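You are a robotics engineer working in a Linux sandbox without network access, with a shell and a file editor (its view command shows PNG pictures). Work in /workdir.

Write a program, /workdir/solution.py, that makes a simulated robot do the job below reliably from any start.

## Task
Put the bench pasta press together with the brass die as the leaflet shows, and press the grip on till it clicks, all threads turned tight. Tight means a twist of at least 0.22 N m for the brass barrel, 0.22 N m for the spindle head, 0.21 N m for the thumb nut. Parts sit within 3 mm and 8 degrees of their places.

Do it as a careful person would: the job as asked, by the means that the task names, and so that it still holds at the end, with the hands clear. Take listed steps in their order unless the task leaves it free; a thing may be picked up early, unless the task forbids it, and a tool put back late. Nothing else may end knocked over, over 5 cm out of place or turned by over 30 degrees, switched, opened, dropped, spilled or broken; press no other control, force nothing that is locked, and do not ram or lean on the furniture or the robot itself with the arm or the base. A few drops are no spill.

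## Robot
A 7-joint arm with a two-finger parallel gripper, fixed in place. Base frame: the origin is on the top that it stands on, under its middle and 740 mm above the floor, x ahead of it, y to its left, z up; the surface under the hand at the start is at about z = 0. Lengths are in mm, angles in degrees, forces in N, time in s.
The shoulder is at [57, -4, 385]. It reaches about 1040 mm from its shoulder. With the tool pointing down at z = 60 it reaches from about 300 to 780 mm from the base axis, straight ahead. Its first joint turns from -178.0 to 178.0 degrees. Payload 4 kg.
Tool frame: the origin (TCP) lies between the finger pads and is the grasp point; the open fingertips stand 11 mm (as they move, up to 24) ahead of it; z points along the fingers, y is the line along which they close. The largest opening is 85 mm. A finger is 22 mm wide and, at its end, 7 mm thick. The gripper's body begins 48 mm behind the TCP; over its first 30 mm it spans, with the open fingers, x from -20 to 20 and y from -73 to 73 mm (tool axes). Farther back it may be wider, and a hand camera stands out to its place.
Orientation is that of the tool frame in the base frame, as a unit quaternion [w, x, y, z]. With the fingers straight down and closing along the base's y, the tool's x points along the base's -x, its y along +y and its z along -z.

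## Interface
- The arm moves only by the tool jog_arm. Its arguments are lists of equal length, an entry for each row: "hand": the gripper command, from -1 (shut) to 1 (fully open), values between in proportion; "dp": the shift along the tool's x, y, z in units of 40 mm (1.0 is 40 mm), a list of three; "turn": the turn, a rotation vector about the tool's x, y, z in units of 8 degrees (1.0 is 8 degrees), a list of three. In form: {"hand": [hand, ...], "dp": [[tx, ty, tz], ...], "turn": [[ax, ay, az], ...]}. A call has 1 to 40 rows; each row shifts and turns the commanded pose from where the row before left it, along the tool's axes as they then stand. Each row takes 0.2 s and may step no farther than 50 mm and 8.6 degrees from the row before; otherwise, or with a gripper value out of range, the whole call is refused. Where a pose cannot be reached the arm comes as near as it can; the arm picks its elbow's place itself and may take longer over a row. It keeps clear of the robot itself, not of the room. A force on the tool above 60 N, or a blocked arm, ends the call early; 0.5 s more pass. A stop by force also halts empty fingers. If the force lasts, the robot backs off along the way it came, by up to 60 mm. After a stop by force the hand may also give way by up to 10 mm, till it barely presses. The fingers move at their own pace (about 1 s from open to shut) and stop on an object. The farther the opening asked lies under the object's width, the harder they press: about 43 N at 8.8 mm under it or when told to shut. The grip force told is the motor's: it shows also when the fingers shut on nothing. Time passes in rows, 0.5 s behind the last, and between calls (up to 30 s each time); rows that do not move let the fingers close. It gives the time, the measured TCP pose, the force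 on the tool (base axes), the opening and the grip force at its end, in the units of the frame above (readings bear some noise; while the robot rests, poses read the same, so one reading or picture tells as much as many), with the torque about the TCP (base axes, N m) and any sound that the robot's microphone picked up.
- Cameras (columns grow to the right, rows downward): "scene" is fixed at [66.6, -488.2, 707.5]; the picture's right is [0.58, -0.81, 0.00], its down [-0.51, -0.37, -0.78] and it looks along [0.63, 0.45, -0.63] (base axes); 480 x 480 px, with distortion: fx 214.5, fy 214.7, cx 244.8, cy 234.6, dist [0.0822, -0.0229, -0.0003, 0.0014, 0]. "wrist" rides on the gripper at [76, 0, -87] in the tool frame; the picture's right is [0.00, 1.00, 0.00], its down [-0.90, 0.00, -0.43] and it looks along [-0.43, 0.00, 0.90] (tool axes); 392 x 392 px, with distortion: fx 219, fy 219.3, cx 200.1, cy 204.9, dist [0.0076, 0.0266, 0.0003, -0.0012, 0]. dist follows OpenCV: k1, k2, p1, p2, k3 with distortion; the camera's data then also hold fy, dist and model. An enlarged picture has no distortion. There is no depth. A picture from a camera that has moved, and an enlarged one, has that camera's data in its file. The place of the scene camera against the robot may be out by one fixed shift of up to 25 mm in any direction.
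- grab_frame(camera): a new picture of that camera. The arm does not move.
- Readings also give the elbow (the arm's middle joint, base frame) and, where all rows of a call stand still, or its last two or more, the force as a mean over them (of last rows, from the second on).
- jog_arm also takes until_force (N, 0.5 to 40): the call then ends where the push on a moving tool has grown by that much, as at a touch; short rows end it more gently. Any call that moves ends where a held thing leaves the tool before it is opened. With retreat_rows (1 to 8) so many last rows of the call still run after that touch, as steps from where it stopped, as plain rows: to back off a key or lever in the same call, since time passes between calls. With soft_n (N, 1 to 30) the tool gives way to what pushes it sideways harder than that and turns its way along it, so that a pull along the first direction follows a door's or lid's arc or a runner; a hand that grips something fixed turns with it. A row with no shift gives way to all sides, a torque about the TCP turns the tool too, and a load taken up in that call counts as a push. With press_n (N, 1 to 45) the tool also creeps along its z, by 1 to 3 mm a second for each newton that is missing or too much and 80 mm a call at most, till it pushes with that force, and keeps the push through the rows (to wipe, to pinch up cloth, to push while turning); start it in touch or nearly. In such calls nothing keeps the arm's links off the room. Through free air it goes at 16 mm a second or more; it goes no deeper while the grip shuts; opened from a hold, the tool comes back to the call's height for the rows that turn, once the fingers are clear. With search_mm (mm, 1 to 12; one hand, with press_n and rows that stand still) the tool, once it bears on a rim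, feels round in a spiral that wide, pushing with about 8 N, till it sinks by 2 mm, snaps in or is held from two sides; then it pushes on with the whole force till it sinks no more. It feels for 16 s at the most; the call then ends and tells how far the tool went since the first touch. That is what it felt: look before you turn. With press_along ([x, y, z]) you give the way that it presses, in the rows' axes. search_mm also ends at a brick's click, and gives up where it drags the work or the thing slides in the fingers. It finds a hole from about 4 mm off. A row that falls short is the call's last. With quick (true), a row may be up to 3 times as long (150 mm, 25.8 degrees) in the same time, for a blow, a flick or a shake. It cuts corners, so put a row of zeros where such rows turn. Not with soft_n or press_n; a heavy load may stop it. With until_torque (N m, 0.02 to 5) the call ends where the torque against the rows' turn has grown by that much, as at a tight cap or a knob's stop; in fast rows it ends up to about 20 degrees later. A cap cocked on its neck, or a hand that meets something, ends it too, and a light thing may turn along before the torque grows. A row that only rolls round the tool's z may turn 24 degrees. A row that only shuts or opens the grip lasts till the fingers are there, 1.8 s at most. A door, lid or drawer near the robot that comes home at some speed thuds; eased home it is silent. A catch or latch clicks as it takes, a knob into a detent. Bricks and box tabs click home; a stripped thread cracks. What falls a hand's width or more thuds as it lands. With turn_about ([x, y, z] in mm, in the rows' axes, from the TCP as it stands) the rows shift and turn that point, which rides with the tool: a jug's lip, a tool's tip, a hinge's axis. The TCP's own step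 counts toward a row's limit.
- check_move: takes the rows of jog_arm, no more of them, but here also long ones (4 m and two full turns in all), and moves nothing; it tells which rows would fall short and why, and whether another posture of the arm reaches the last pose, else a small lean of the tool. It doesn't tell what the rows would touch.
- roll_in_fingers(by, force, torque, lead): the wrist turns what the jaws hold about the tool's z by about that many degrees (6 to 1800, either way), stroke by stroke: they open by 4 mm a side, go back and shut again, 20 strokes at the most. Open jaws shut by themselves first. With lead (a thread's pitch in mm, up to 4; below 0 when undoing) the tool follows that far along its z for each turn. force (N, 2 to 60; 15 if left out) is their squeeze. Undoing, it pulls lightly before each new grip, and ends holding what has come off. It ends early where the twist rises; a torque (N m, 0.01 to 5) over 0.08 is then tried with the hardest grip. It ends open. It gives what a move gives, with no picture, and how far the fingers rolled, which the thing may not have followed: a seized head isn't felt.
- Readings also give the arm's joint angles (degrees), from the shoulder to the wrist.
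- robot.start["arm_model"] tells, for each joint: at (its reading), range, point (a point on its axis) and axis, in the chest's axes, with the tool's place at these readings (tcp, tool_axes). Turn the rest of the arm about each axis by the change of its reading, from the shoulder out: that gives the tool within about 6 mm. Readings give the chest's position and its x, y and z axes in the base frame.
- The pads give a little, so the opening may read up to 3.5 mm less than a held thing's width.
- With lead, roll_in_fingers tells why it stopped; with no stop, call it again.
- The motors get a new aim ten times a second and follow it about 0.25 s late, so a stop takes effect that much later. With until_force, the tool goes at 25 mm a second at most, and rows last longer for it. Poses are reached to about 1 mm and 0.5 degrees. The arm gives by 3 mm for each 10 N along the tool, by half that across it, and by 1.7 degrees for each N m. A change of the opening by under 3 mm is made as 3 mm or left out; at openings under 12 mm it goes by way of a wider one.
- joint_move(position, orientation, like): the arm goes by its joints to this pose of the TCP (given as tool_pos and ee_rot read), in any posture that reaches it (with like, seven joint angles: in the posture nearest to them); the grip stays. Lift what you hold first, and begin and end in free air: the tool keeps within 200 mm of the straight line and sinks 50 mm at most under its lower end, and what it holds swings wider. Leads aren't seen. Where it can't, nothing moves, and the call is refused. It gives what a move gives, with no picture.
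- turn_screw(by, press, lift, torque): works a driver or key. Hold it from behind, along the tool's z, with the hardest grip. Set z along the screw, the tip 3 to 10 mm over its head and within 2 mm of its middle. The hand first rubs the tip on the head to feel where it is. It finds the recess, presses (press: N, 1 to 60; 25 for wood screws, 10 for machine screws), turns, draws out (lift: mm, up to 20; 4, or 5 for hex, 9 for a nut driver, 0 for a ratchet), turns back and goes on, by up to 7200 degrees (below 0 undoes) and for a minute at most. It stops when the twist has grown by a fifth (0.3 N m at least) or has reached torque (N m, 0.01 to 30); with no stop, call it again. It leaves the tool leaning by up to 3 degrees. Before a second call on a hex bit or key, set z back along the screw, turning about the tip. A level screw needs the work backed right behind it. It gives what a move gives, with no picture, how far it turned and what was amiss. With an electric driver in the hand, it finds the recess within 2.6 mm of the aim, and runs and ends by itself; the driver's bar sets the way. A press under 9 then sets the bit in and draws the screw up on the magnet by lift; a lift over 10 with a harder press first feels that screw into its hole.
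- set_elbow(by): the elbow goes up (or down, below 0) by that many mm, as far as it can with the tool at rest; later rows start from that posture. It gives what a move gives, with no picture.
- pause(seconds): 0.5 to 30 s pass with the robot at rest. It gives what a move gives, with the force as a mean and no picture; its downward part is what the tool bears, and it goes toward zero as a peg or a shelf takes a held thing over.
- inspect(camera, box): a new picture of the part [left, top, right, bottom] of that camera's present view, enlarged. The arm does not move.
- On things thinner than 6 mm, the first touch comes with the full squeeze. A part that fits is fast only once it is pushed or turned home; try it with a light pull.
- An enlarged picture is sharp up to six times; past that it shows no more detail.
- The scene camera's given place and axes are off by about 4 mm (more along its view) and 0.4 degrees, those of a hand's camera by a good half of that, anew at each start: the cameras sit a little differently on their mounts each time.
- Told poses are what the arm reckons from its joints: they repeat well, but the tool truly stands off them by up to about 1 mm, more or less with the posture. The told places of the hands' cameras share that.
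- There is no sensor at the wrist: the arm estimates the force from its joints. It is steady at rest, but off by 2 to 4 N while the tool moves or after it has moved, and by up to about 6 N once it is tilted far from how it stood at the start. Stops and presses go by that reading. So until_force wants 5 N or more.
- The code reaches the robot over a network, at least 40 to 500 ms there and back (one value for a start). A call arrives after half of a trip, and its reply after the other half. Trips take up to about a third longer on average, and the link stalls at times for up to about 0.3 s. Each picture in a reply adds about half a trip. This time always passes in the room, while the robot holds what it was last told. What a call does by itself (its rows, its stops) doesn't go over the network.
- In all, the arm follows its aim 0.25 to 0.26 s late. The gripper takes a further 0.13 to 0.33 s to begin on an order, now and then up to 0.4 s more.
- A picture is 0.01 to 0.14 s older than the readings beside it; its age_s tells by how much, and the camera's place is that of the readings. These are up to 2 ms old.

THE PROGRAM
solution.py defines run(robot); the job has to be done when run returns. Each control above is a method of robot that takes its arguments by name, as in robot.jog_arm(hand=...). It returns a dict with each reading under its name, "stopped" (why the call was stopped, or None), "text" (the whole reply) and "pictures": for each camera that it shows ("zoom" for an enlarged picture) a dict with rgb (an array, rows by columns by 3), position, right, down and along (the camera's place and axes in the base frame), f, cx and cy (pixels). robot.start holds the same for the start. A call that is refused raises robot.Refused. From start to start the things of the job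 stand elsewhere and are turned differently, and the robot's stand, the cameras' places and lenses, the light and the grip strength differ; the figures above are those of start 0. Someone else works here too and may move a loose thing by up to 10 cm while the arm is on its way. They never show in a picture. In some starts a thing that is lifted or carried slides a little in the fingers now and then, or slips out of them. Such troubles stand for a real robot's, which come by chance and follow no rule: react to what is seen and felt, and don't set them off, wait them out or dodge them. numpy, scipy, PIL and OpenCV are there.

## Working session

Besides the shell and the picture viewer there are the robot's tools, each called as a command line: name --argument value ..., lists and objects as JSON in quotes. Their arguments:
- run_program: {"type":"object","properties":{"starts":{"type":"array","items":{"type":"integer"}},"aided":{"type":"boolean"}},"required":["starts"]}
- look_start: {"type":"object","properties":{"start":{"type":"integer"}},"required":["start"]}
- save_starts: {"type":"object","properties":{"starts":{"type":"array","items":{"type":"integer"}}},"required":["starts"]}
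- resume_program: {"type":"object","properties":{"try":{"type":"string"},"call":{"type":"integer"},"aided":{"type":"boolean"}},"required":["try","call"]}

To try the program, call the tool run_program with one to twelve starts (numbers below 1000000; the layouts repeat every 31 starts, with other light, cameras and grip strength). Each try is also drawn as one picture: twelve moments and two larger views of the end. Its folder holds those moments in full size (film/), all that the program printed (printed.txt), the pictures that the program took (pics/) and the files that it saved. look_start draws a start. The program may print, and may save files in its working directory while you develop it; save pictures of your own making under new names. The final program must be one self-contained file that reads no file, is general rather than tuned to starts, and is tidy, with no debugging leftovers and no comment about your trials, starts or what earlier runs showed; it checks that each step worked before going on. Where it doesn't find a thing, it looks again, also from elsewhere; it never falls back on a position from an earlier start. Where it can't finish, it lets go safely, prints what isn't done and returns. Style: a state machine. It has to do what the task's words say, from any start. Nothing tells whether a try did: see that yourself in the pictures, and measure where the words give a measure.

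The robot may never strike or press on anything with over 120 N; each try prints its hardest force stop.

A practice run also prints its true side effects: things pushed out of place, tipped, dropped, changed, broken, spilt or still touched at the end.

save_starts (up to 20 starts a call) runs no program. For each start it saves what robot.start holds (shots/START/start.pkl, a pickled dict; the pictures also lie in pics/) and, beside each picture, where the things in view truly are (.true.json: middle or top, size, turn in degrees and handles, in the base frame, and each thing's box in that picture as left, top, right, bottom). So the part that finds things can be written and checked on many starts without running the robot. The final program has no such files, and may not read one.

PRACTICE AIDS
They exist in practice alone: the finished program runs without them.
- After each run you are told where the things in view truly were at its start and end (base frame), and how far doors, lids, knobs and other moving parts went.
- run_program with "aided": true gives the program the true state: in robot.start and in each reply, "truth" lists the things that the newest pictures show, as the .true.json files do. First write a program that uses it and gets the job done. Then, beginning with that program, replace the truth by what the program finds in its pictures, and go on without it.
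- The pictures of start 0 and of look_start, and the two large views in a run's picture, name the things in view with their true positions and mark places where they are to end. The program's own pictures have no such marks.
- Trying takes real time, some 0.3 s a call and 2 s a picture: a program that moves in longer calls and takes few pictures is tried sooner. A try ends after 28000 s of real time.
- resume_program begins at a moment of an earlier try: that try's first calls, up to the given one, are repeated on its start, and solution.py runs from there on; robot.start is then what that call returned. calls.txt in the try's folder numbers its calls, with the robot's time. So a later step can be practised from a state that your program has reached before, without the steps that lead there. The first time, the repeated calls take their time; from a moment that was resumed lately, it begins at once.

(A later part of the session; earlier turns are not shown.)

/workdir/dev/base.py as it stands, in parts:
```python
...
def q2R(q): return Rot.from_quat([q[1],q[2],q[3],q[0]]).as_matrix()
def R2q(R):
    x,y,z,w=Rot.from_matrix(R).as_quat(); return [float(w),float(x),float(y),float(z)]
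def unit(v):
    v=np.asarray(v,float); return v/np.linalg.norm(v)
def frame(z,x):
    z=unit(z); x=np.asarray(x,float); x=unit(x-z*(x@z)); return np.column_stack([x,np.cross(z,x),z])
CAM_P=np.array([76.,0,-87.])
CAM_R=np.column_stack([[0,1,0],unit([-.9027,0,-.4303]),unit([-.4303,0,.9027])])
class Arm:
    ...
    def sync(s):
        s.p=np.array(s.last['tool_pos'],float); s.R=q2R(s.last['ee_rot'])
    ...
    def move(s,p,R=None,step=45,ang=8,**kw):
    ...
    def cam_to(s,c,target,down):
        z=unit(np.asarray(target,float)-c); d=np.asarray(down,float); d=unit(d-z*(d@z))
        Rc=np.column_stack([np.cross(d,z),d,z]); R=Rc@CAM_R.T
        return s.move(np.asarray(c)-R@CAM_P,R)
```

```bash
cd /workdir; ls -R runs/004_start1 | head -50; cat runs/004_start1/calls.txt | cut -c1-200; cat > dev/mont.py <<'EOF'
import sys,cv2,numpy as np
def mont(files,cols,out,scale=1.0,label=True):
    ims=[]
    for f in files:
        im=cv2.imread(f) if isinstance(f,str) else f
        im=cv2.resize(im,None,fx=scale,fy=scale,interpolation=cv2.INTER_CUBIC if scale>1 else cv2.INTER_AREA)
        if label and isinstance(f,str): cv2.putText(im,f.split('/')[-1][:-4],(3,14),0,.45,(0,255,255),1)
        ims.append(im)
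    h=max(i.shape[0] for i in ims); w=max(i.shape[1] for i in ims)
    rows=(len(ims)+cols-1)//cols; M=np.zeros((rows*h,cols*w,3),np.uint8)
    for k,i in enumerate(ims): M[k//cols*h:k//cols*h+i.shape[0],k%cols*w:k%cols*w+i.shape[1]]=i
    cv2.imwrite(out,M)
if __name__=='__main__':
    mont(sys.argv[3:],int(sys.argv[1]),'/workdir/tmp/m.png',float(sys.argv[2]))
EOF
python3 dev/mont.py 2 1.7 $(ls runs/004_start1/pics/*zoom.png | tail -4)
```

```text
runs/004_start1:
calls.txt
film
film.png
pics
printed.txt
solution.py

runs/004_start1/film:
00_0s.png
01_0s.png
02_0s.png
03_9s.png
04_9s.png
05_9s.png
06_9s.png
07_9s.png
08_9s.png
09_10s.png
10_10s.png
11_10s.png

runs/004_start1/pics:
000_scene.json
000_scene.png
000_wrist.json
000_wrist.png
001_zoom.json
001_zoom.png
006_wrist.json
006_wrist.png
007_zoom.json
007_zoom.png
008_zoom.json
008_zoom.png
009_zoom.json
009_zoom.png
010_zoom.json
010_zoom.png
1 0.1 s inspect
2 1.8 s jog_arm
3 4.9 s jog_arm
4 9.1 s jog_arm
5 9.2 s grab_frame
6 9.3 s inspect
7 9.4 s inspect
8 9.5 s inspect
9 9.6 s inspect
```

View /workdir/tmp/m.png

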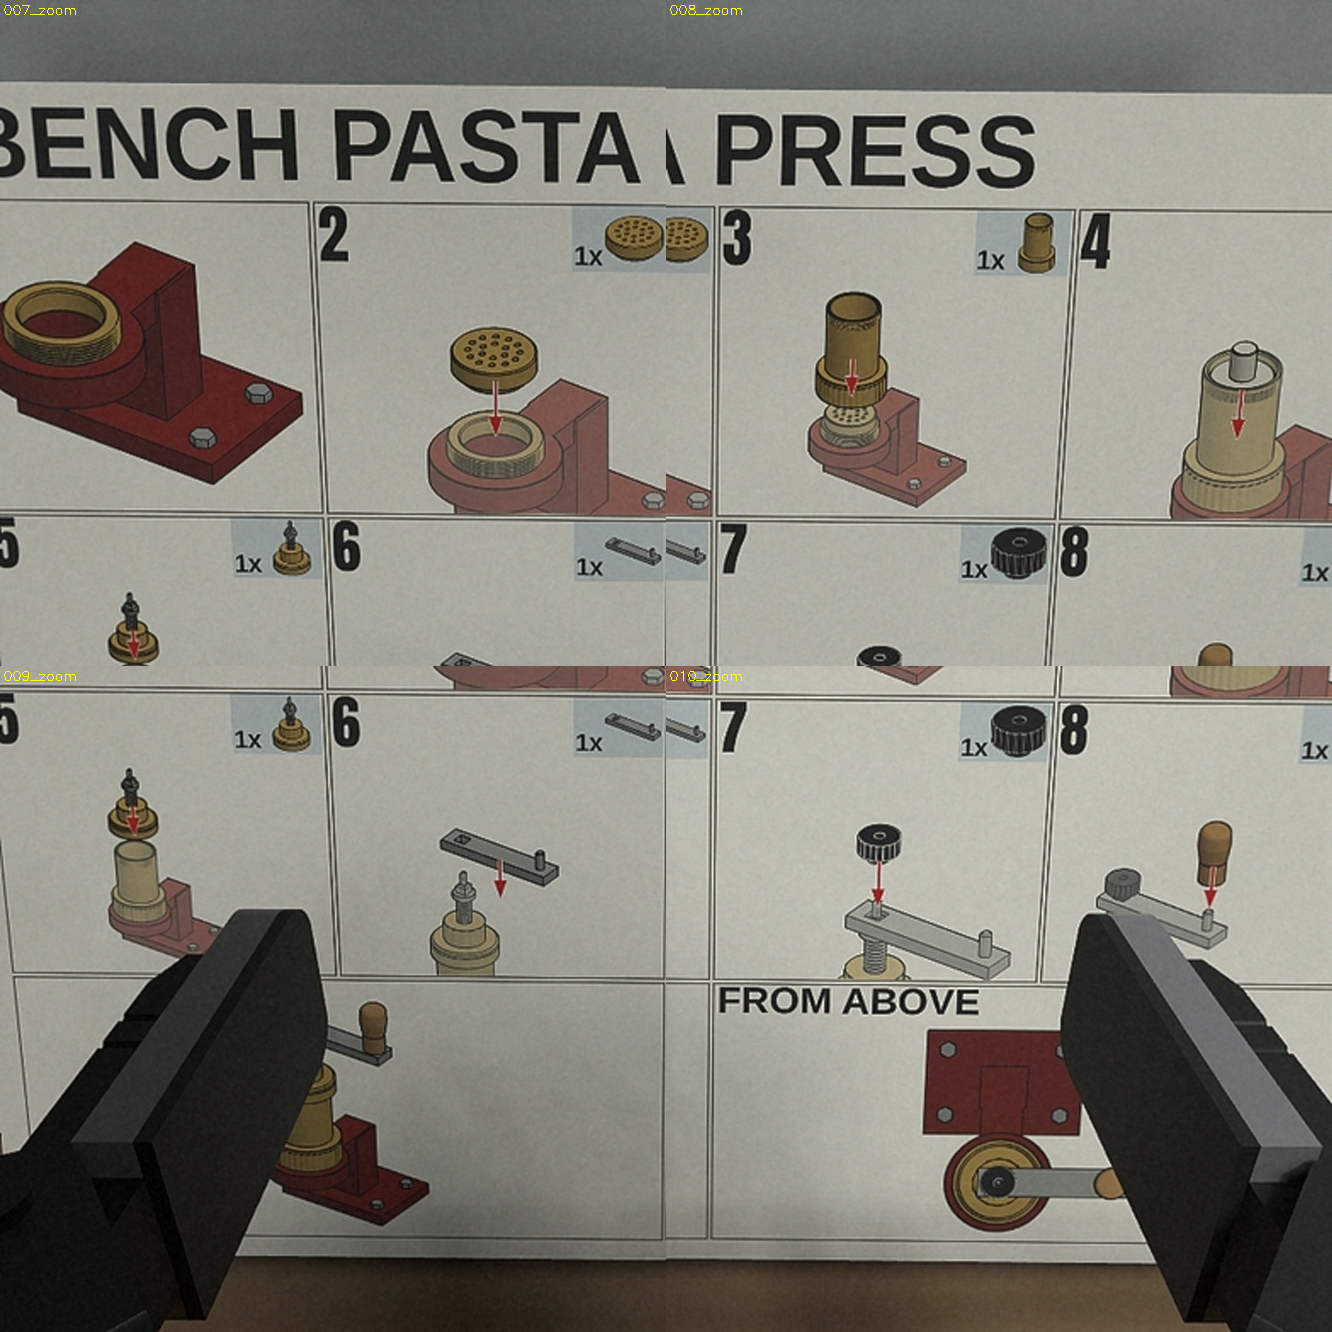

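```bash
cd /workdir; cat >> dev/base.py <<'EOF'
    def cam(s):
        return s.p+s.R@CAM_P, s.R@CAM_R
    def zoom(s,P,half):
        c,Rc=s.cam(); q=Rc.T@(np.asarray(P,float)-c); u=200.1+219*q[0]/q[2]; v=204.9+219*q[1]/q[2]; h=max(20,219*half/q[2])
        return s.r.inspect(camera='wrist',box=[int(max(0,u-h)),int(max(0,v-h)),int(min(391,u+h)),int(min(391,v+h))])
EOF
cat dev/base.py > solution.py; cat >> solution.py <<'EOF'
def run(robot):
    a=Arm(robot)
    a.move([370,300,400],frame([0,0,-1],[0,1,0]))
    a.cam_to([355,330,330],[370,574,90],[0,0,-1])
    r=robot.grab_frame(camera='wrist')
    for row,(y0,y1) in enumerate(((85,175),(170,240))):
        for x0 in (30,118,200,280):
            robot.inspect(camera='wrist',box=[x0,y0,x0+88,y1])
    robot.inspect(camera='wrist',box=[90,230,170,300]);robot.inspect(camera='wrist',box=[230,230,310,300])
    a.move([370,300,400],frame([0,0,-1],[0,1,0]))
    T={t['name']:t for t in robot.start['truth']}
    for n,h in (('brass die',40),('piston',40),('brass barrel',65),('spindle head',60),('crank arm',70),('thumb nut',25),('wooden grip',35)):
        P=np.array(T[n]['centre'])
        a.cam_to(P+[0,0,300],P,[0,-1,0]); a.zoom(P,h)
    P=np.array([390,300,90.]);a.cam_to(P+[0,0,260],P,[0,-1,0]); a.zoom(P,120); robot.grab_frame(camera='wrist')
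EOF
```

```text
(no output)
```

run_program --starts '[1]' --aided true

```text
start 1: the program ran to its end; ended at 38 s after 31 calls; force stops 0; side effects: none; picture: runs/005_start1/film.png
truly, at the start (base frame, mm): brass die middle [282.0, 270.0, 9.0], turned -134.0 degrees; piston middle [148.0, 403.0, 21.0], turned -80.0 degrees; crank arm middle [541.0, 183.0, 14.0], turned -12.0 degrees; brass barrel middle [354.0, 92.0, 33.0], turned -157.0 degrees; spindle head middle [495.0, 321.0, 19.0], turned 27.0 degrees; thumb nut middle [641.0, 144.0, 10.0], turned -93.0 degrees; wooden grip middle [750.0, 199.0, 13.0], turned 145.0 degrees; leaflet middle [370.0, 574.0, 133.0], turned -4.0 degrees; blue die middle [120.0, 210.0, 9.0], turned 0.0 degrees
truly, at the end (base frame, mm): brass die middle [282.0, 270.0, 9.0], turned -134.0 degrees; piston middle [148.0, 403.0, 21.0], turned -80.0 degrees; crank arm middle [541.0, 183.0, 14.0], turned -12.0 degrees; brass barrel middle [354.0, 92.0, 33.0], turned -157.0 degrees; spindle head middle [495.0, 321.0, 19.0], turned 27.0 degrees; thumb nut middle [641.0, 144.0, 10.0], turned -93.0 degrees; wooden grip middle [750.0, 199.0, 13.0], turned 145.0 degrees; crank rest middle [608.0, 217.0, 6.0], turned 8.0 degrees; leaflet middle [370.0, 574.0, 133.0], turned -4.0 degrees; blue die middle [120.0, 210.0, 9.0], turned 0.0 degrees
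move err [-0.1 -0.4  0.1] 0.3 None [55.4, 17.7, 16.0, 86.9, -5.1, 76.4, 51.0] [-0.1, 0.3, 0.1]
move err [ 0.7  0.4 -0.9] 0.37 None [43.5, 57.6, 33.8, 135.0, -114.6, 99.5, 174.7] [-2.0, -2.3, -1.9]
move err [-0.7  0.4  0.9] 0.49 None [92.8, 35.0, 84.1, 88.5, -35.1, 87.7, 81.1] [-0.5, 1.1, -0.2]
move err [-0.5 -0.8 -0.1] 0.3 None [61.4, 26.1, 47.6, 142.6, -79.8, 43.7, 144.3] [-3.4, 0.0, -0.4]
move err [-0.6 -0.3  0.1] 0.26 None [27.9, 31.1, -55.9, 137.9, -81.2, -18.6, 101.2] [-0.9, 1.1, -2.9]
move err [ 0.5 -0.6 -1.7] 0.36 None [-62.6, 74.5, -100.3, 128.7, 60.9, 64.6, 25.2] [-0.3, 0.3, -0.8]
move err [-0.8  0.7  0.9] 0.36 None [-20.2, 73.8, -87.7, 99.4, 68.2, 60.4, 14.0] [-1.4, 0.4, -0.3]
move err [-0.2  0.6  0. ] 0.12 None [-36.3, 77.4, -90.1, 96.0, 63.9, 67.1, 33.3] [-0.7, 1.4, -2.3]
move err [-0.5 -0.5  0.2] 0.12 None [-31.8, 81.3, -90.7, 73.0, 62.6, 76.5, 50.3] [-0.6, 0.1, -1.8]
move err [ 0.4 -0.5  0.2] 0.43 None [-11.6, 82.9, -89.8, 35.4, 62.1, 85.0, 65.8] [-0.3, 0.1, -1.6]
move err [ 0.   1.2 -2.5] 0.85 None [-25.0, 65.1, -91.4, 118.5, 68.9, 54.6, -2.6] [-0.5, -1.6, -2.6]
```

```bash
cd /workdir; d=$(ls -d runs/* | tail -1); ls $d/pics/*.png | wc -l; python3 dev/mont.py 4 1.2 $(ls $d/pics/*zoom.png | head -10); cp tmp/m.png tmp/m1.png;  python3 dev/mont.py 4 1.2 $(ls $d/pics/*zoom.png | tail -8)
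```

```text
22
```

View /workdir/tmp/m1.png

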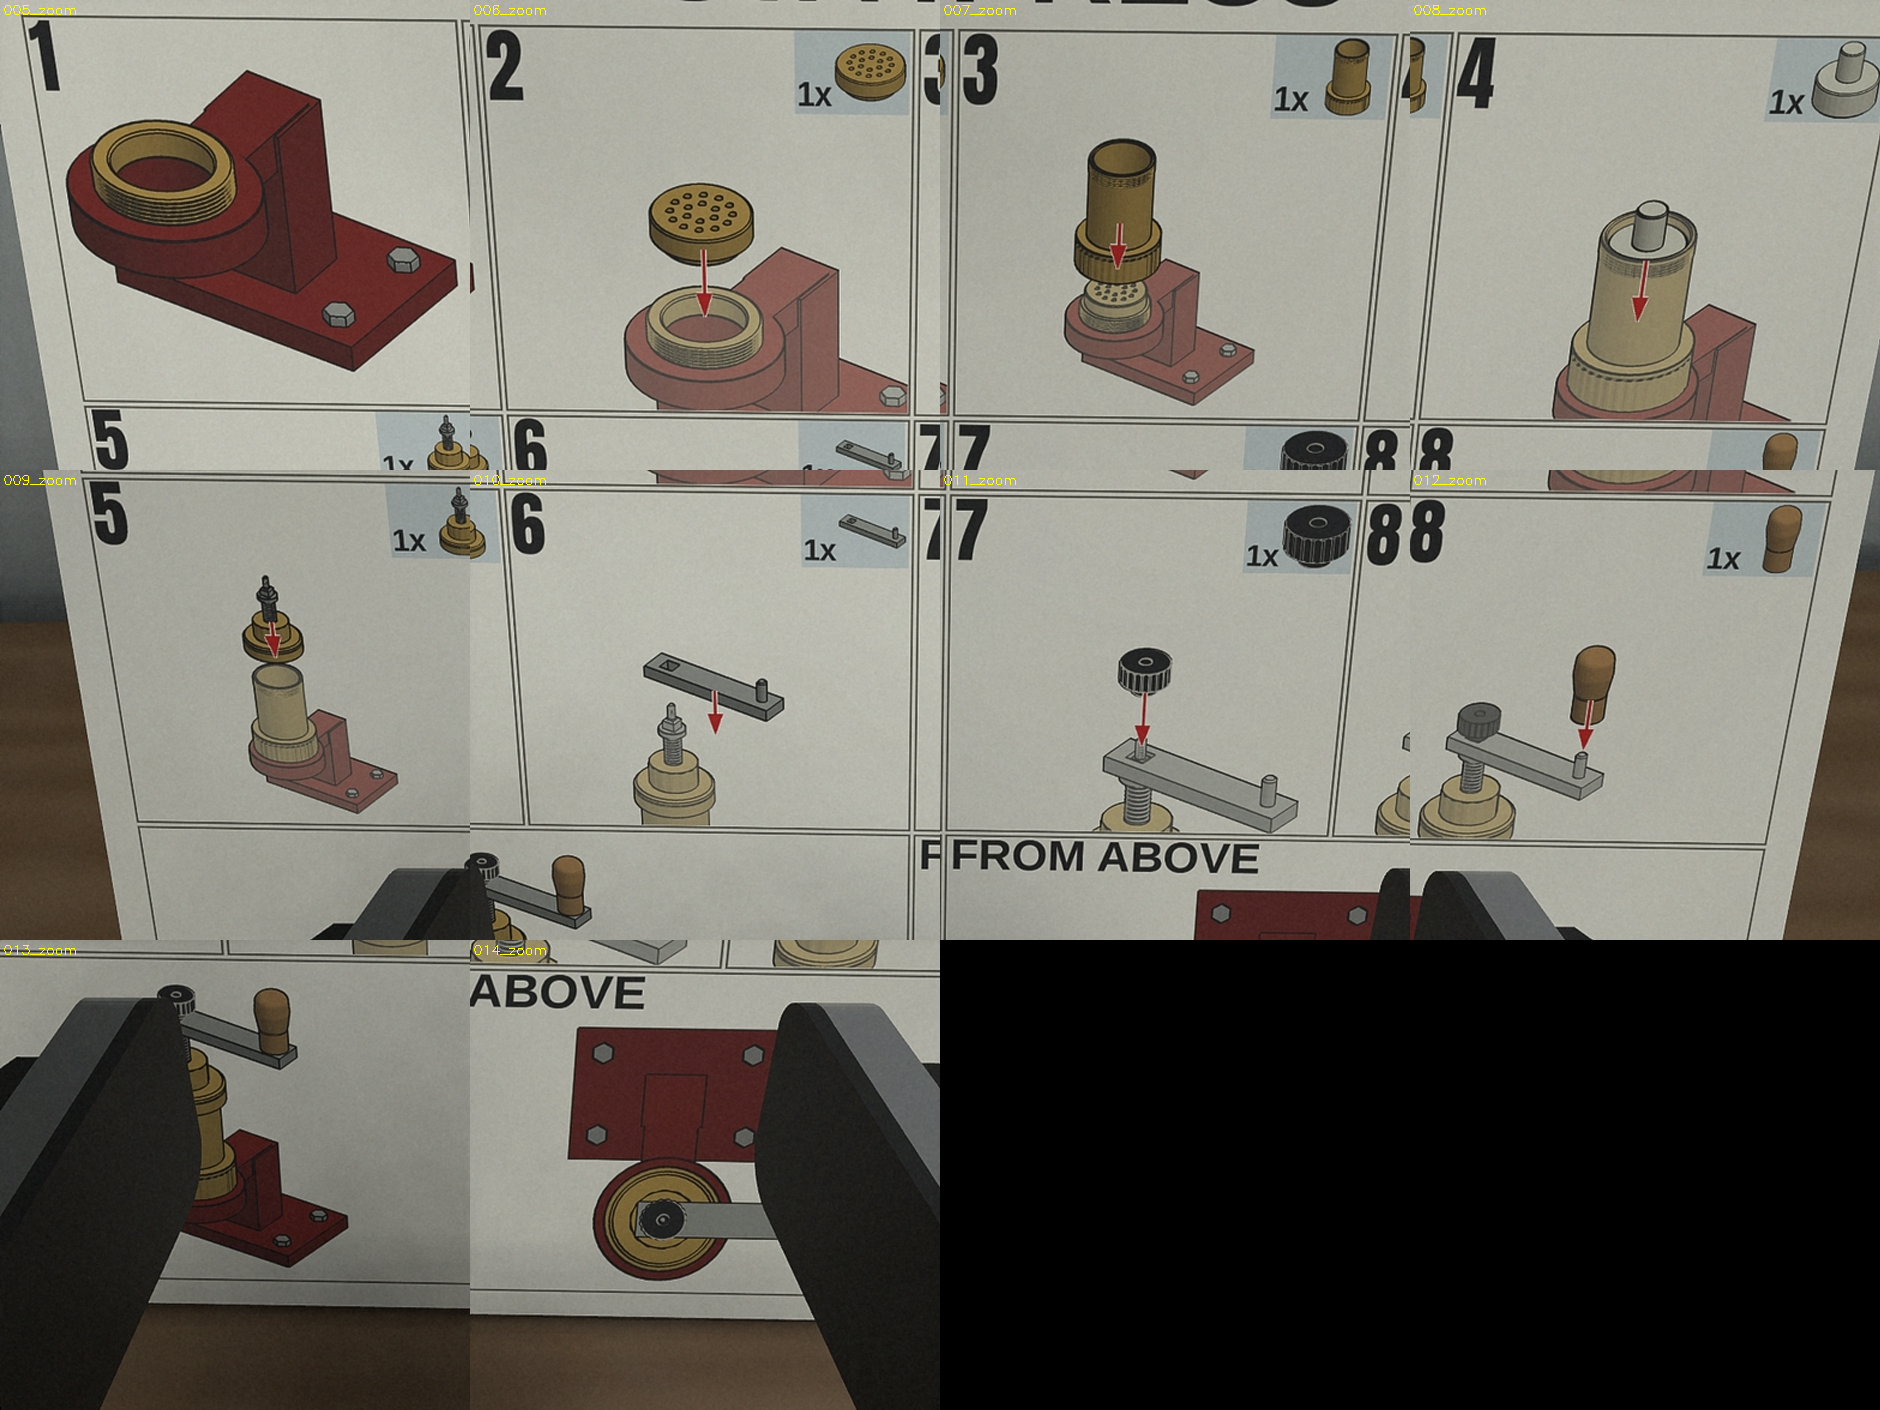

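View /workdir/tmp/m.png

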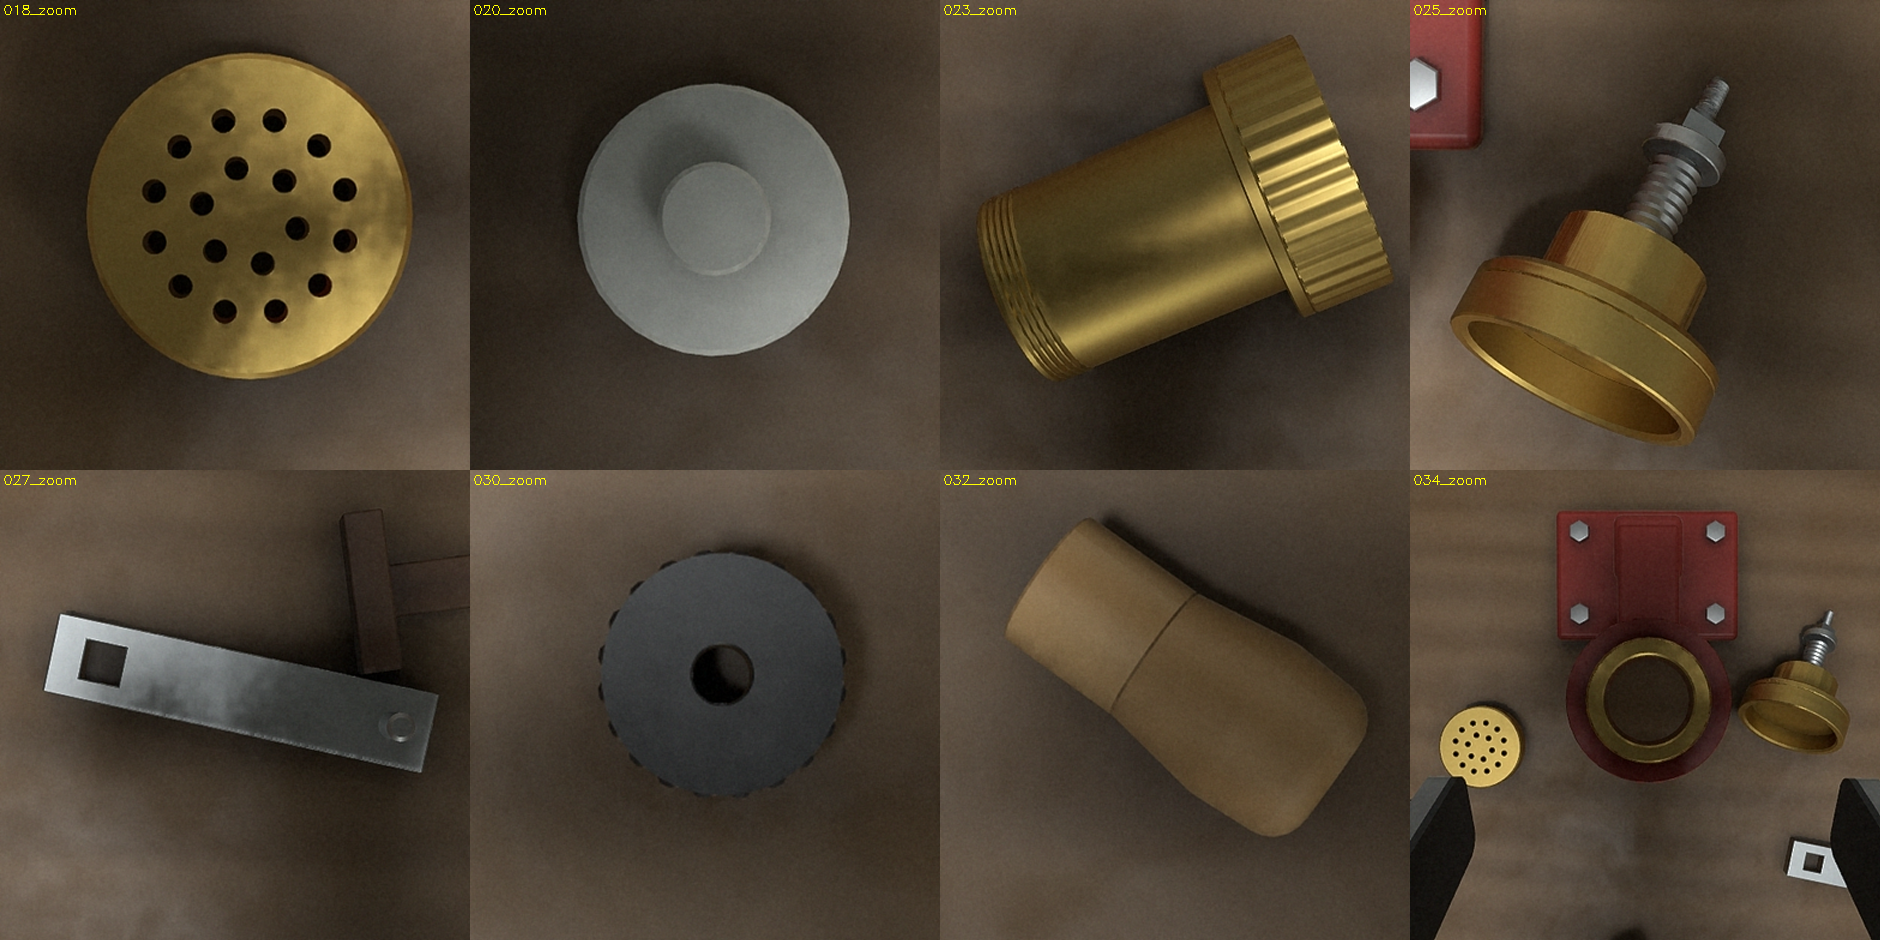

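```bash
cd /workdir
python3 -c "
import pickle,json,collections,numpy as np,cv2
D=collections.defaultdict(list)
ims=[]
for i in range(31):
    s=pickle.load(open(f'shots/{i}/start.pkl','rb'))
    T={}
    for c in ('scene','wrist'):
        for t in json.load(open(f'shots/{i}/pics/000_{c}.true.json'))['things']: T[t['name']]=t
    for n,t in T.items(): D[n].append(t)
    # ortho of scene
    P=s['pictures']['scene']; xs=np.arange(-350,900,4.);ys=np.arange(800,-700,-4.)
    X,Y=np.meshgrid(xs,ys); W=np.stack([X,Y,0*X],-1)-P['position']
    q=W@np.column_stack([P['right'],P['down'],P['along']]); x=q[...,0]/q[...,2]; y=q[...,1]/q[...,2]; r2=x*x+y*y; k=P['dist']; d=1+k[0]*r2+k[1]*r2*r2
    u=P['cx']+P['f']*x*d; v=P['cy']+P['fy']*y*d; u[(q[...,2]<0)|(r2>3)]=-1
    im=cv2.remap(P['rgb'],u.astype('f4'),v.astype('f4'),1)
    px=lambda p:(int((p[0]+350)/4),int((800-p[1])/4))
    cv2.circle(im,px([0,0]),5,(0,255,0),-1); cv2.circle(im,px(s['tool_pos']),3,(0,255,255),-1)
    for rr in (300,780): cv2.circle(im,px([0,0]),rr//4,(0,160,0),1)
    for n,t in T.items(): cv2.putText(im,{'brass die':'D','blue die':'b','piston':'P','crank arm':'C','brass barrel':'B','spindle head':'H','thumb nut':'N','wooden grip':'G','leaflet':'L','crank rest':'r'}.get(n,'?'),px(t['centre']),0,.4,(255,255,0),1)
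    cv2.putText(im,str(i),(5,25),0,.8,(255,255,0),2); ims.append(im[...,::-1])
for n,L in D.items():
    r=[np.hypot(*t['centre'][:2]) for t in L]
    print(n,len(L),collections.Counter((tuple(t['size']),t['tilt'],t['centre'][2]) for t in L),'r',np.sort(r).round().astype(int).tolist())
import sys; sys.path.insert(0,'dev'); from mont import mont
mont(ims[:18],6,'tmp/m.png')
"
```

```text
brass die 31 Counter({((53.0, 53.0, 18.0), 0, 9.0): 31}) r [304, 307, 317, 335, 336, 340, 344, 345, 349, 349, 358, 373, 373, 388, 390, 393, 398, 402, 407, 417, 436, 446, 450, 462, 501, 549, 558, 696, 751, 754, 813]
piston 31 Counter({((47.0, 47.0, 42.0), 0, 21.0): 31}) r [291, 300, 314, 328, 344, 345, 346, 349, 358, 369, 369, 379, 381, 390, 392, 396, 408, 415, 420, 429, 429, 436, 440, 442, 448, 471, 477, 646, 683, 742, 877]
crank arm 31 Counter({((116.0, 24.0, 28.0), 0, 14.0): 27, ((116.0, 24.0, 28.0), 0, 26.0): 2, ((116.0, 24.0, 28.0), 14, 23.0): 1, ((116.0, 24.0, 28.0), 22, 21.0): 1}) r [381, 415, 417, 424, 448, 459, 499, 510, 511, 526, 528, 528, 539, 567, 571, 576, 583, 587, 613, 659, 667, 677, 677, 681, 685, 695, 720, 741, 757, 766, 801]
brass barrel 31 Counter({((72.0, 72.0, 96.0), 97, 33.0): 31}) r [259, 267, 267, 288, 291, 305, 310, 317, 317, 346, 351, 360, 362, 362, 366, 369, 378, 385, 418, 432, 433, 433, 436, 514, 514, 596, 601, 696, 720, 737, 746]
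spindle head 31 Counter({((65.0, 65.0, 92.0), 111, 19.0): 31}) r [315, 392, 437, 452, 453, 488, 504, 536, 541, 549, 575, 587, 590, 602, 609, 625, 649, 653, 669, 676, 679, 687, 708, 716, 728, 757, 768, 778, 787, 794, 847]
thumb nut 31 Counter({((28.0, 28.0, 19.0), 0, 10.0): 31}) r [256, 291, 378, 416, 435, 478, 485, 505, 524, 526, 532, 542, 544, 585, 592, 610, 616, 623, 632, 639, 640, 642, 651, 654, 657, 673, 687, 696, 730, 733, 850]
wooden grip 31 Counter({((27.0, 27.0, 52.0), 86, 13.0): 31}) r [418, 435, 451, 486, 500, 513, 514, 520, 526, 553, 553, 567, 580, 597, 627, 631, 653, 690, 691, 696, 697, 721, 724, 741, 743, 755, 776, 776, 778, 803, 827]
leaflet 19 Counter({((420.0, 193.0, 265.0), 0, 133.0): 19}) r [588, 590, 594, 625, 626, 630, 630, 642, 647, 648, 664, 665, 666, 683, 696, 715, 730, 740, 753]
crank rest 21 Counter({((68.0, 48.0, 12.0), 0, 6.0): 21}) r [349, 376, 408, 420, 472, 496, 537, 537, 567, 603, 603, 603, 615, 630, 630, 630, 630, 630, 654, 663, 673]
blue die 10 Counter({((53.0, 53.0, 18.0), 0, 9.0): 10}) r [200, 221, 221, 233, 242, 242, 242, 242, 242, 711]
```

View /workdir/tmp/m.png

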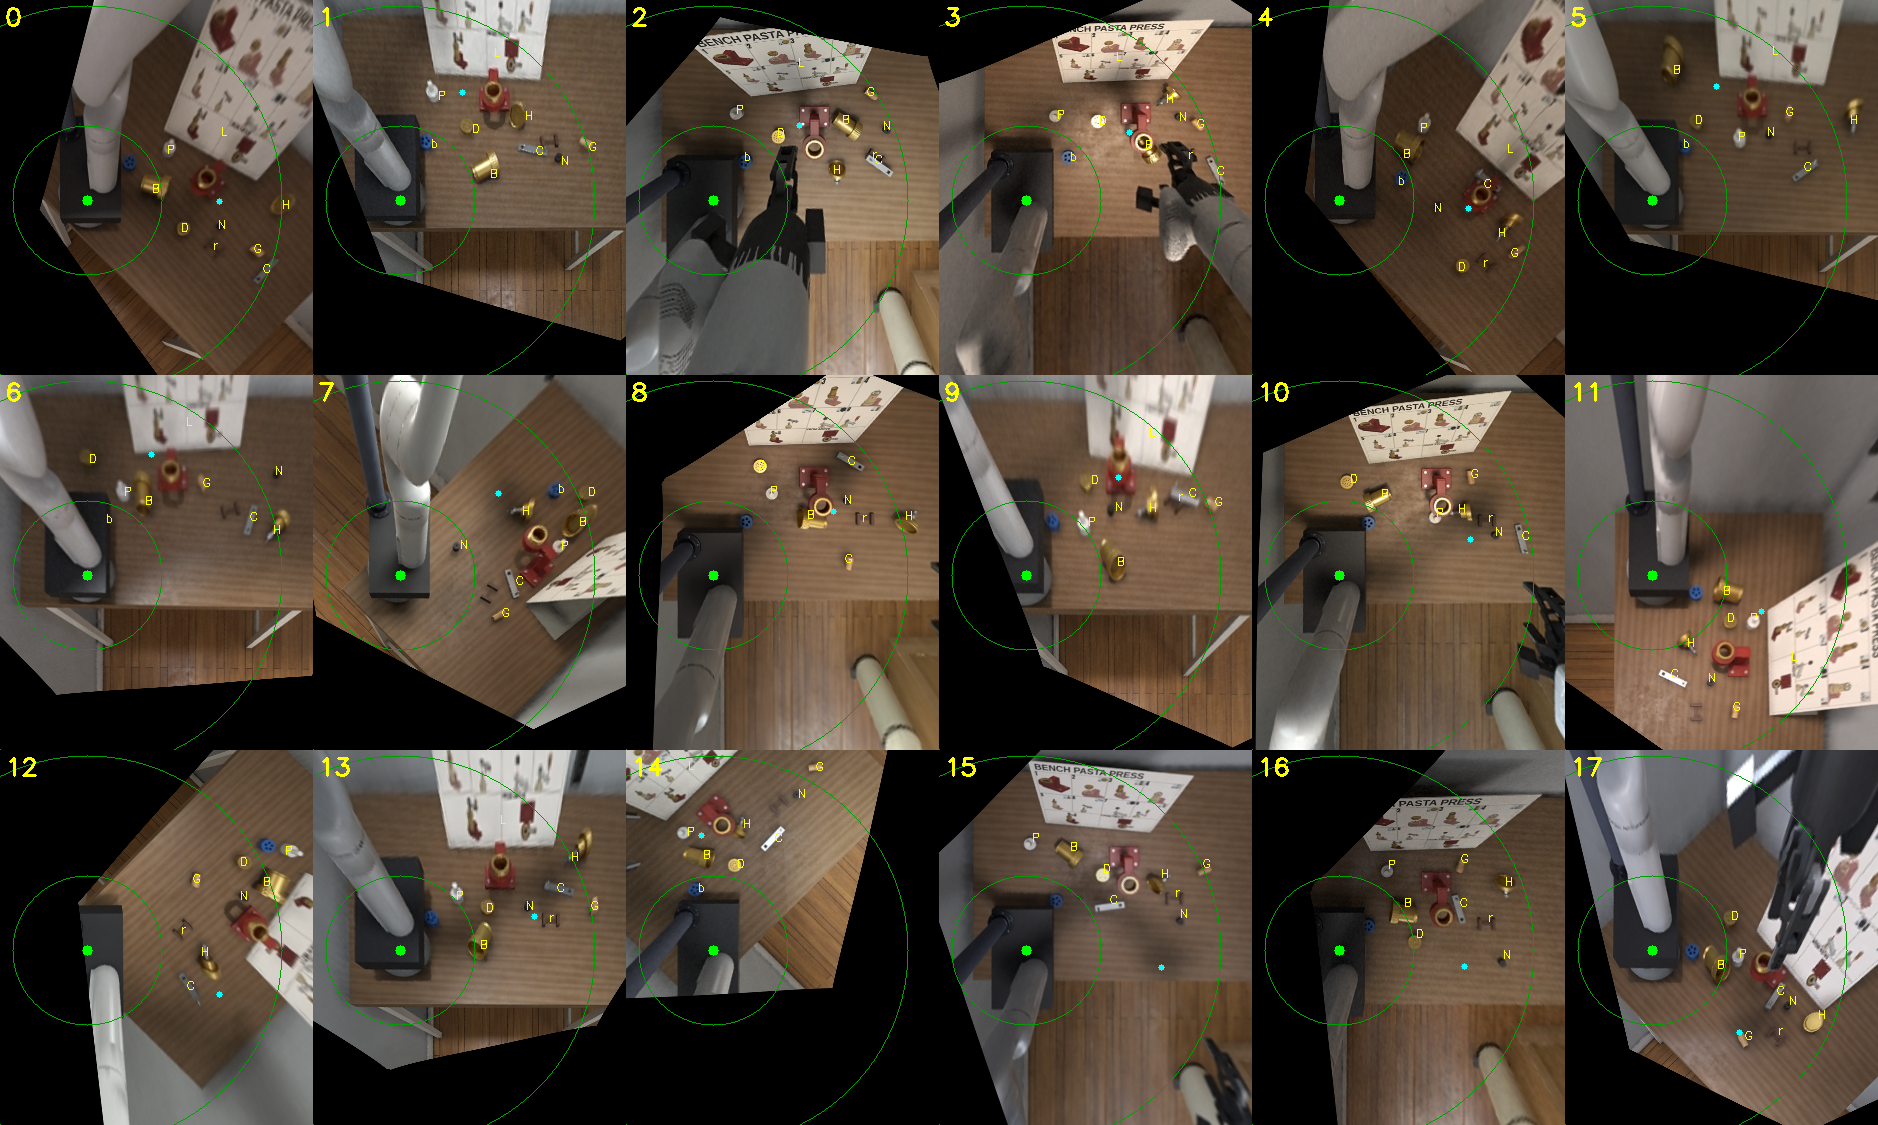

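```bash
cd /workdir; cat > dev/kin.py <<'EOF'
class Kinematics:
    """The arm's forward and inverse kinematics, for many postures at once."""

    def __init__(self, start):
        model = start["arm_model"]
        chest = np.array(start["chest position"])
        self.home = np.array(model["at"])
        self.low, self.high = np.array(model["range"]).T
        self.points = np.array(model["point"]) + chest
        self.axes = np.array([unit(a) for a in model["axis"]])
        self.tcp = np.array(model["tcp"]) + chest
        self.tool = Rot.from_matrix(np.array(model["tool_axes"]).T).as_matrix()
        _, tool, joints, _ = self.forward(np.zeros((1, 7)))
        self.upright_tool = tool[0]
        self.shoulder = np.append(joints[0, 0, :2], joints[0, 1, 2])
        self.upper = joints[0, 3, 2] - joints[0, 1, 2]
        self.fore = joints[0, 5, 2] - joints[0, 3, 2]
        self.hand = np.linalg.norm(self.tcp - self.points[5])

    def forward(self, q):
        """Tool places, tool axes, joint places and joint axes for postures q."""
        turn = np.tile(np.eye(3), (len(q), 1, 1))
        shift = np.zeros((len(q), 3))
        joints, axes = [], []
        for point, axis, angle in zip(self.points, self.axes, np.radians(q - self.home).T):
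            joints.append(turn @ point + shift)
            axes.append(turn @ axis)
            turn = turn @ Rot.from_rotvec(angle[:, None] * axis).as_matrix()
            shift = joints[-1] - turn @ point
        return turn @ self.tcp + shift, turn @ self.tool, np.stack(joints, 1), np.stack(axes, 1)

    def polish(self, q, p, R, rounds=4):
        """The postures nearest to q that reach the poses, and which of them truly do."""
        for _ in range(rounds + 1):
            at, tool, joints, axes = self.forward(q)
            error = np.hstack([(p - at) / 300, Rot.from_matrix(R @ tool.transpose(0, 2, 1)).as_rotvec()])
            J = np.concatenate([np.cross(axes, at[:, None] - joints) / 300, axes], 2)
            step = J @ np.linalg.solve(J.transpose(0, 2, 1) @ J + 1e-4 * np.eye(6), error[..., None])
            q = q + np.clip(np.degrees(step[..., 0]), -20, 20)
        return q, np.abs(error).max(1) < 2e-3

    def margin(self, q):
        return np.minimum(q - self.low, self.high - q)

    def postures(self, p, R, swivels=(0, -20, 20, -40, 40, -60, 60)):
        """All postures that reach the poses (p, R), with the index of the pose of each."""
        p, R = np.reshape(p, (-1, 3)), np.reshape(R, (-1, 3, 3))
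        reach = p - self.hand * R[:, :, 2] - self.shoulder
        span = np.linalg.norm(reach, axis=1)
        index = np.repeat(np.flatnonzero((span < self.upper + self.fore - 2) & (span > 230)), len(swivels))
        if not len(index):
            return np.zeros((0, 7)), index
        reach, span = reach[index], span[index]
        swivel = np.resize(np.radians(swivels), len(index))
        bend = np.arccos((span ** 2 - self.upper ** 2 - self.fore ** 2) / (2 * self.upper * self.fore))
        rise = np.arcsin(self.fore * np.sin(bend) / span)
        aim = np.column_stack([np.arctan2(reach[:, 1], reach[:, 0]), np.arccos(reach[:, 2] / span), swivel])
        upper = Rot.from_euler("ZYZ", aim) * Rot.from_euler("Y", -rise[:, None])
        wrist = (upper * Rot.from_euler("Y", bend[:, None])).inv() * Rot.from_matrix(R[index] @ self.upright_tool.T)
        both = lambda r: [r.as_euler("ZYZ", degrees=True) * [1, s, 1] + [t, 0, t] for s, t in ((1, 0), (-1, 180))]
        q = np.vstack([np.column_stack([a, np.degrees(bend), b]) for a in both(upper) for b in both(wrist)])
        q = wrap(q * [1, 1, -1, 1, -1, 1, -1])
        index = np.tile(index, 4)
        facing = np.abs(q[:, 2]) < 100
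        q, index = q[facing], index[facing]
        q, good = self.polish(q, p[index], R[index])
        q = wrap(q)
        good &= self.margin(q).min(1) > 2
        return q[good], index[good]
def wrap(a): return (a + 180) % 360 - 180
EOF
cat >> dev/base.py <<'EOF'
    def jm(s,p,R):
        if not hasattr(s,'k'): s.k=Kinematics(s.r.start)
        q,_=s.k.postures(np.asarray(p,float),R)
        if not len(q): print('no ik',p); return None
        c=np.abs(q[:,2])+np.maximum(0,25-s.k.margin(q)).sum(1)*3+.1*np.abs(q-s.last['joint angles']).sum(1)
        for i in np.argsort(c)[:3]:
            try:
                t=s.last['t']; s.last=s.r.joint_move(position=list(map(float,p)),orientation=R2q(R),like=q[i].tolist()); s.sync()
                print('jm',np.round(s.p-p,1),round(np.degrees(Rot.from_matrix(s.R.T@R).magnitude()),2),q[i].round(),(s.last['joint angles']-q[i]).round(1),s.last['stopped'],round(s.last['t']-t,1)); return s.last
            except s.r.Refused as e: print('refused',q[i].round(),e)
    def cam_jm(s,c,target,down):
        z=unit(np.asarray(target,float)-c); d=np.asarray(down,float); d=unit(d-z*(d@z))
        Rc=np.column_stack([np.cross(d,z),d,z]); R=Rc@CAM_R.T
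        return s.jm(np.asarray(c)-R@CAM_P,R)
    def grip(s,h):
        s.hand=h; s.last=s.r.jog_arm(hand=[h]*3,dp=[[0,0,0]]*3,turn=[[0,0,0]]*3); print('grip',h,s.last['opening'],s.last['grip_force'])
EOF
cat dev/base.py dev/kin.py > solution.py; cat >> solution.py <<'EOF'
def run(robot):
    a=Arm(robot); S=robot.start['pictures']['scene']; Rs=np.column_stack([S['right'],S['down'],S['along']])
    def sz(P,half):
        q=Rs.T@(P-S['position']); u=S['cx']+S['f']*q[0]/q[2]; v=S['cy']+S['f']*q[1]/q[2]; h=S['f']*half/q[2]
        robot.inspect(camera='scene',box=[int(max(0,u-h)),int(max(0,v-h)),int(min(479,u+h)),int(min(479,v+h))])
        print('POSE',a.last['tool_pos'],a.last['ee_rot'],a.last['opening'])
    P=np.array([560,100,420.]); v=unit(P-S['position']); z=unit(np.array([0,0,-1.])+v*v[2])
    a.jm(P+z*100,frame(z,np.cross(z,v)*np.sign(-np.cross(z,v)[0]))); sz(P,150)
    a.jm(P+z*100,frame(z,v)); sz(P,150)
    a.jm(P+z*30,frame(z,v))
    for h in (1,.5,0,-.5,-1):
        a.grip(h); sz(P,80); robot.grab_frame(camera='wrist')
    a.grip(1)
    sz(np.array([0,50,100.]),300)
EOF
python3 -c "
from solution import *
import pickle,time
s=pickle.load(open('shots/0/start.pkl','rb'));k=Kinematics(s)
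print(k.shoulder,k.upper,k.fore,k.hand,k.upright_tool.round(2)); print(k.forward(np.zeros((1,7)))[2].round(1))
t=time.time();print(k.postures(s['tool_pos'],q2R(s['ee_rot']))[0].round(1),time.time()-t)
t=time.time();k.postures([s['tool_pos']]*300,[q2R(s['ee_rot'])]*300);print(time.time()-t)
print(k.forward(np.array([[46.2, 63.0, 36.5, 134.4, -118.0, 109.9, 174.6],[41.8, 17.5, -2.7, 86.7, 0.8, 75.8, 135.4]]))[0])
"
```

```text
[6.010e+01 1.000e-01 3.848e+02] 420.76098676969815 314.37979604379746 309.5000161550885 [[-1. -0.  0.]
 [ 0. -1. -0.]
 [ 0. -0.  1.]]
[[[ 6.0100e+01  1.0000e-01  2.5650e+02]
  [ 6.0100e+01 -5.3000e+00  3.8480e+02]
  [ 6.0100e+01 -1.1700e+01  5.9520e+02]
  [ 6.0100e+01 -5.3000e+00  8.0560e+02]
  [ 6.0000e+01  1.1000e+00  1.0140e+03]
  [ 6.0000e+01  1.3000e+00  1.1199e+03]
  [ 6.0000e+01  1.5000e+00  1.2874e+03]]]
[[  24.4   26.9   38.9   86.1  -17.3   73.1 -163.5]
 [ -24.8   29.2  -38.3   84.    18.4   73.2  164.7]
 [  38.4   35.5   67.    86.6  -32.9   79.8 -149.4]
 [ -36.7   38.7  -65.    83.6   35.2   79.9  150.6]
 [  43.1   46.7   87.1   86.7  -46.6   90.1 -137.5]
 [ -40.4   49.7  -84.    83.4   49.3   89.7  139.3]
 [  24.5   27.    38.9   86.   162.7  -73.2   16.4]
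 [ -24.7   29.2  -38.3   84.1 -161.6  -73.2  -15.4]
 [  38.4   35.5   67.    86.5  147.1  -79.9   30.5]
 [ -36.7   38.7  -65.    83.6 -144.9  -79.9  -29.5]
 [  43.1   46.7   87.1   86.6  133.4  -90.2   42.4]
 [ -40.4   49.6  -84.    83.5 -130.7  -89.7  -40.8]
 [-141.1  -47.5  -94.6   83.6  -47.4   91.  -136.7]
 [ 135.5  -49.    94.3   86.6   48.8   88.9  139.9]
 [-141.1  -47.6  -94.6   83.4  132.6  -91.1   43.2]
 [ 135.5  -48.9   94.3   86.7 -131.3  -88.9  -40.2]] 0.0022373199462890625
0.09335637092590332
[[359.36516873 397.55063717 235.48755221]
 [370.06217925 299.1801969  399.84353738]]
```

run_program --starts '[1]'

```text
start 1: the program ran to its end; ended at 22 s after 22 calls; force stops 0; side effects: none; picture: runs/006_start1/film.png
truly, at the start (base frame, mm): brass die middle [282.0, 270.0, 9.0], turned -134.0 degrees; piston middle [148.0, 403.0, 21.0], turned -80.0 degrees; crank arm middle [541.0, 183.0, 14.0], turned -12.0 degrees; brass barrel middle [354.0, 92.0, 33.0], turned -157.0 degrees; spindle head middle [495.0, 321.0, 19.0], turned 27.0 degrees; thumb nut middle [641.0, 144.0, 10.0], turned -93.0 degrees; wooden grip middle [750.0, 199.0, 13.0], turned 145.0 degrees; leaflet middle [370.0, 574.0, 133.0], turned -4.0 degrees; blue die middle [120.0, 210.0, 9.0], turned 0.0 degrees
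truly, at the end (base frame, mm): brass die middle [282.0, 270.0, 9.0], turned -134.0 degrees; piston middle [148.0, 403.0, 21.0], turned -80.0 degrees; crank arm middle [541.0, 183.0, 14.0], turned -12.0 degrees; brass barrel middle [354.0, 92.0, 33.0], turned -157.0 degrees; spindle head middle [495.0, 321.0, 19.0], turned 27.0 degrees; thumb nut middle [641.0, 144.0, 10.0], turned -93.0 degrees; wooden grip middle [750.0, 199.0, 13.0], turned 145.0 degrees; crank rest middle [608.0, 217.0, 6.0], turned 8.0 degrees
jm [ 0.1 -0.5  0.3] 0.21 [ 20.  38.   0.  72.  21.  86. 141.] [-0.2 -0.1 -0.3  0.1  0.2 -0.1 -0.2] None 2.8
POSE [549.0, 57.9, 330.0] [-0.028, 0.128, 0.967, -0.218] 85.2
jm [ 0.2 -0.1  0.2] 0.18 [20. 38.  0. 72. 21. 86. 51.] [ 0.5 -0.1  0.7  0.  -0.2 -0.1  0.2] None 5.4
POSE [549.1, 58.3, 329.9] [0.136, 0.773, 0.594, -0.175] 85.2
jm [ 0.2  0.3 -0.2] 0.18 [22. 38.  0. 59. 20. 98. 53.] [ 0.3  0.   0.4 -0.  -0.1 -0.1  0.1] None 1.5
grip 1 85.2 0.2
POSE [557.0, 87.6, 392.3] [0.136, 0.773, 0.594, -0.175] 85.2
grip 0.5 64.3 0.0
POSE [556.8, 87.5, 392.8] [0.136, 0.773, 0.594, -0.175] 64.3
grip 0 42.5 0.1
POSE [556.8, 87.6, 392.8] [0.136, 0.773, 0.594, -0.175] 42.5
grip -0.5 21.1 0.2
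POSE [556.8, 87.6, 392.8] [0.136, 0.773, 0.594, -0.175] 21.1
grip -1 0.0 26.6
POSE [556.8, 87.6, 392.8] [0.136, 0.773, 0.594, -0.175] 0.0
grip 1 85.2 0.0
POSE [556.8, 87.6, 392.7] [0.136, 0.773, 0.594, -0.175] 85.2
```

```bash
cd /workdir; cat > dev/pic.py <<'EOF'
import json,cv2,numpy as np,glob,sys
sys.path.insert(0,'/workdir/dev')
from mont import mont
from base import *
def load(f):
    P=json.load(open(f[:-4]+'.json')); P={k:(np.array(v) if isinstance(v,list) else v) for k,v in P.items()}; P['rgb']=cv2.imread(f)[...,::-1].copy(); return P
def proj(P,W):
    q=(W-P['position'])@np.column_stack([P['right'],P['down'],P['along']]); x=q[...,0]/q[...,2]; y=q[...,1]/q[...,2]
    k=P.get('dist',np.zeros(5)); r2=x*x+y*y; d=1+k[0]*r2+k[1]*r2*r2
    return np.stack([P['cx']+P['f']*(x*d+2*k[2]*x*y+k[3]*(r2+2*x*x)),P['cy']+P.get('fy',P['f'])*(y*d+k[2]*(r2+2*y*y)+2*k[3]*x*y)],-1)
def ortho(P,o,ex,ey,xr,yr,res,grid,gamma=1):
    xs=np.arange(xr[0],xr[1],res); ys=np.arange(yr[1],yr[0],-res); X,Y=np.meshgrid(xs,ys)
    uv=proj(P,np.asarray(o)+X[...,None]*np.asarray(ex)+Y[...,None]*np.asarray(ey)).astype('f4')-.5
    im=cv2.remap(P['rgb'],uv[...,0],uv[...,1],cv2.INTER_CUBIC)[...,::-1]; im=(255*(im/255.)**gamma).astype('u1').copy(); ov=im.copy()
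    for x in range(int(np.ceil(xr[0]/grid))*grid,xr[1],grid):
        u=int(round((x-xr[0])/res)); cv2.line(ov,(u,0),(u,9999),(0,255,0),1); cv2.putText(im,str(x),(u-8,len(ys)-4),0,.35,(0,255,255),1)
    for y in range(int(np.ceil(yr[0]/grid))*grid,yr[1],grid):
        v=int(round((yr[1]-y)/res)); cv2.line(ov,(0,v),(9999,v),(0,255,0),1); cv2.putText(im,str(y),(2,v+3),0,.35,(0,255,255),1)
    return cv2.addWeighted(im,.8,ov,.2,0)
EOF
python3 -c "
import sys; sys.path.insert(0,'dev')
from pic import *
F=sorted(glob.glob('runs/006_start1/pics/*zoom.png'))
L=[l for l in open('runs/006_start1/printed.txt') if l.startswith('POSE')]
ims=[]
for i,(f,l) in enumerate(zip(F,L)):
    p,q,o=eval(l[5:].replace('] ','],')); R=q2R(q)
    if i<2: ims.append(ortho(load(f),p,R[:,i],-R[:,2],(-130,130),(-40,250),.45,20,.5))
    elif i in (2,4,6): ims.append(ortho(load(f),p,R[:,1],-R[:,2],(-85,85),(-40,110),.3,10,.5))
ims.append(cv2.imread(F[-1]))
mont(ims,3,'tmp/m.png')
"
```

```text
(no output)
```

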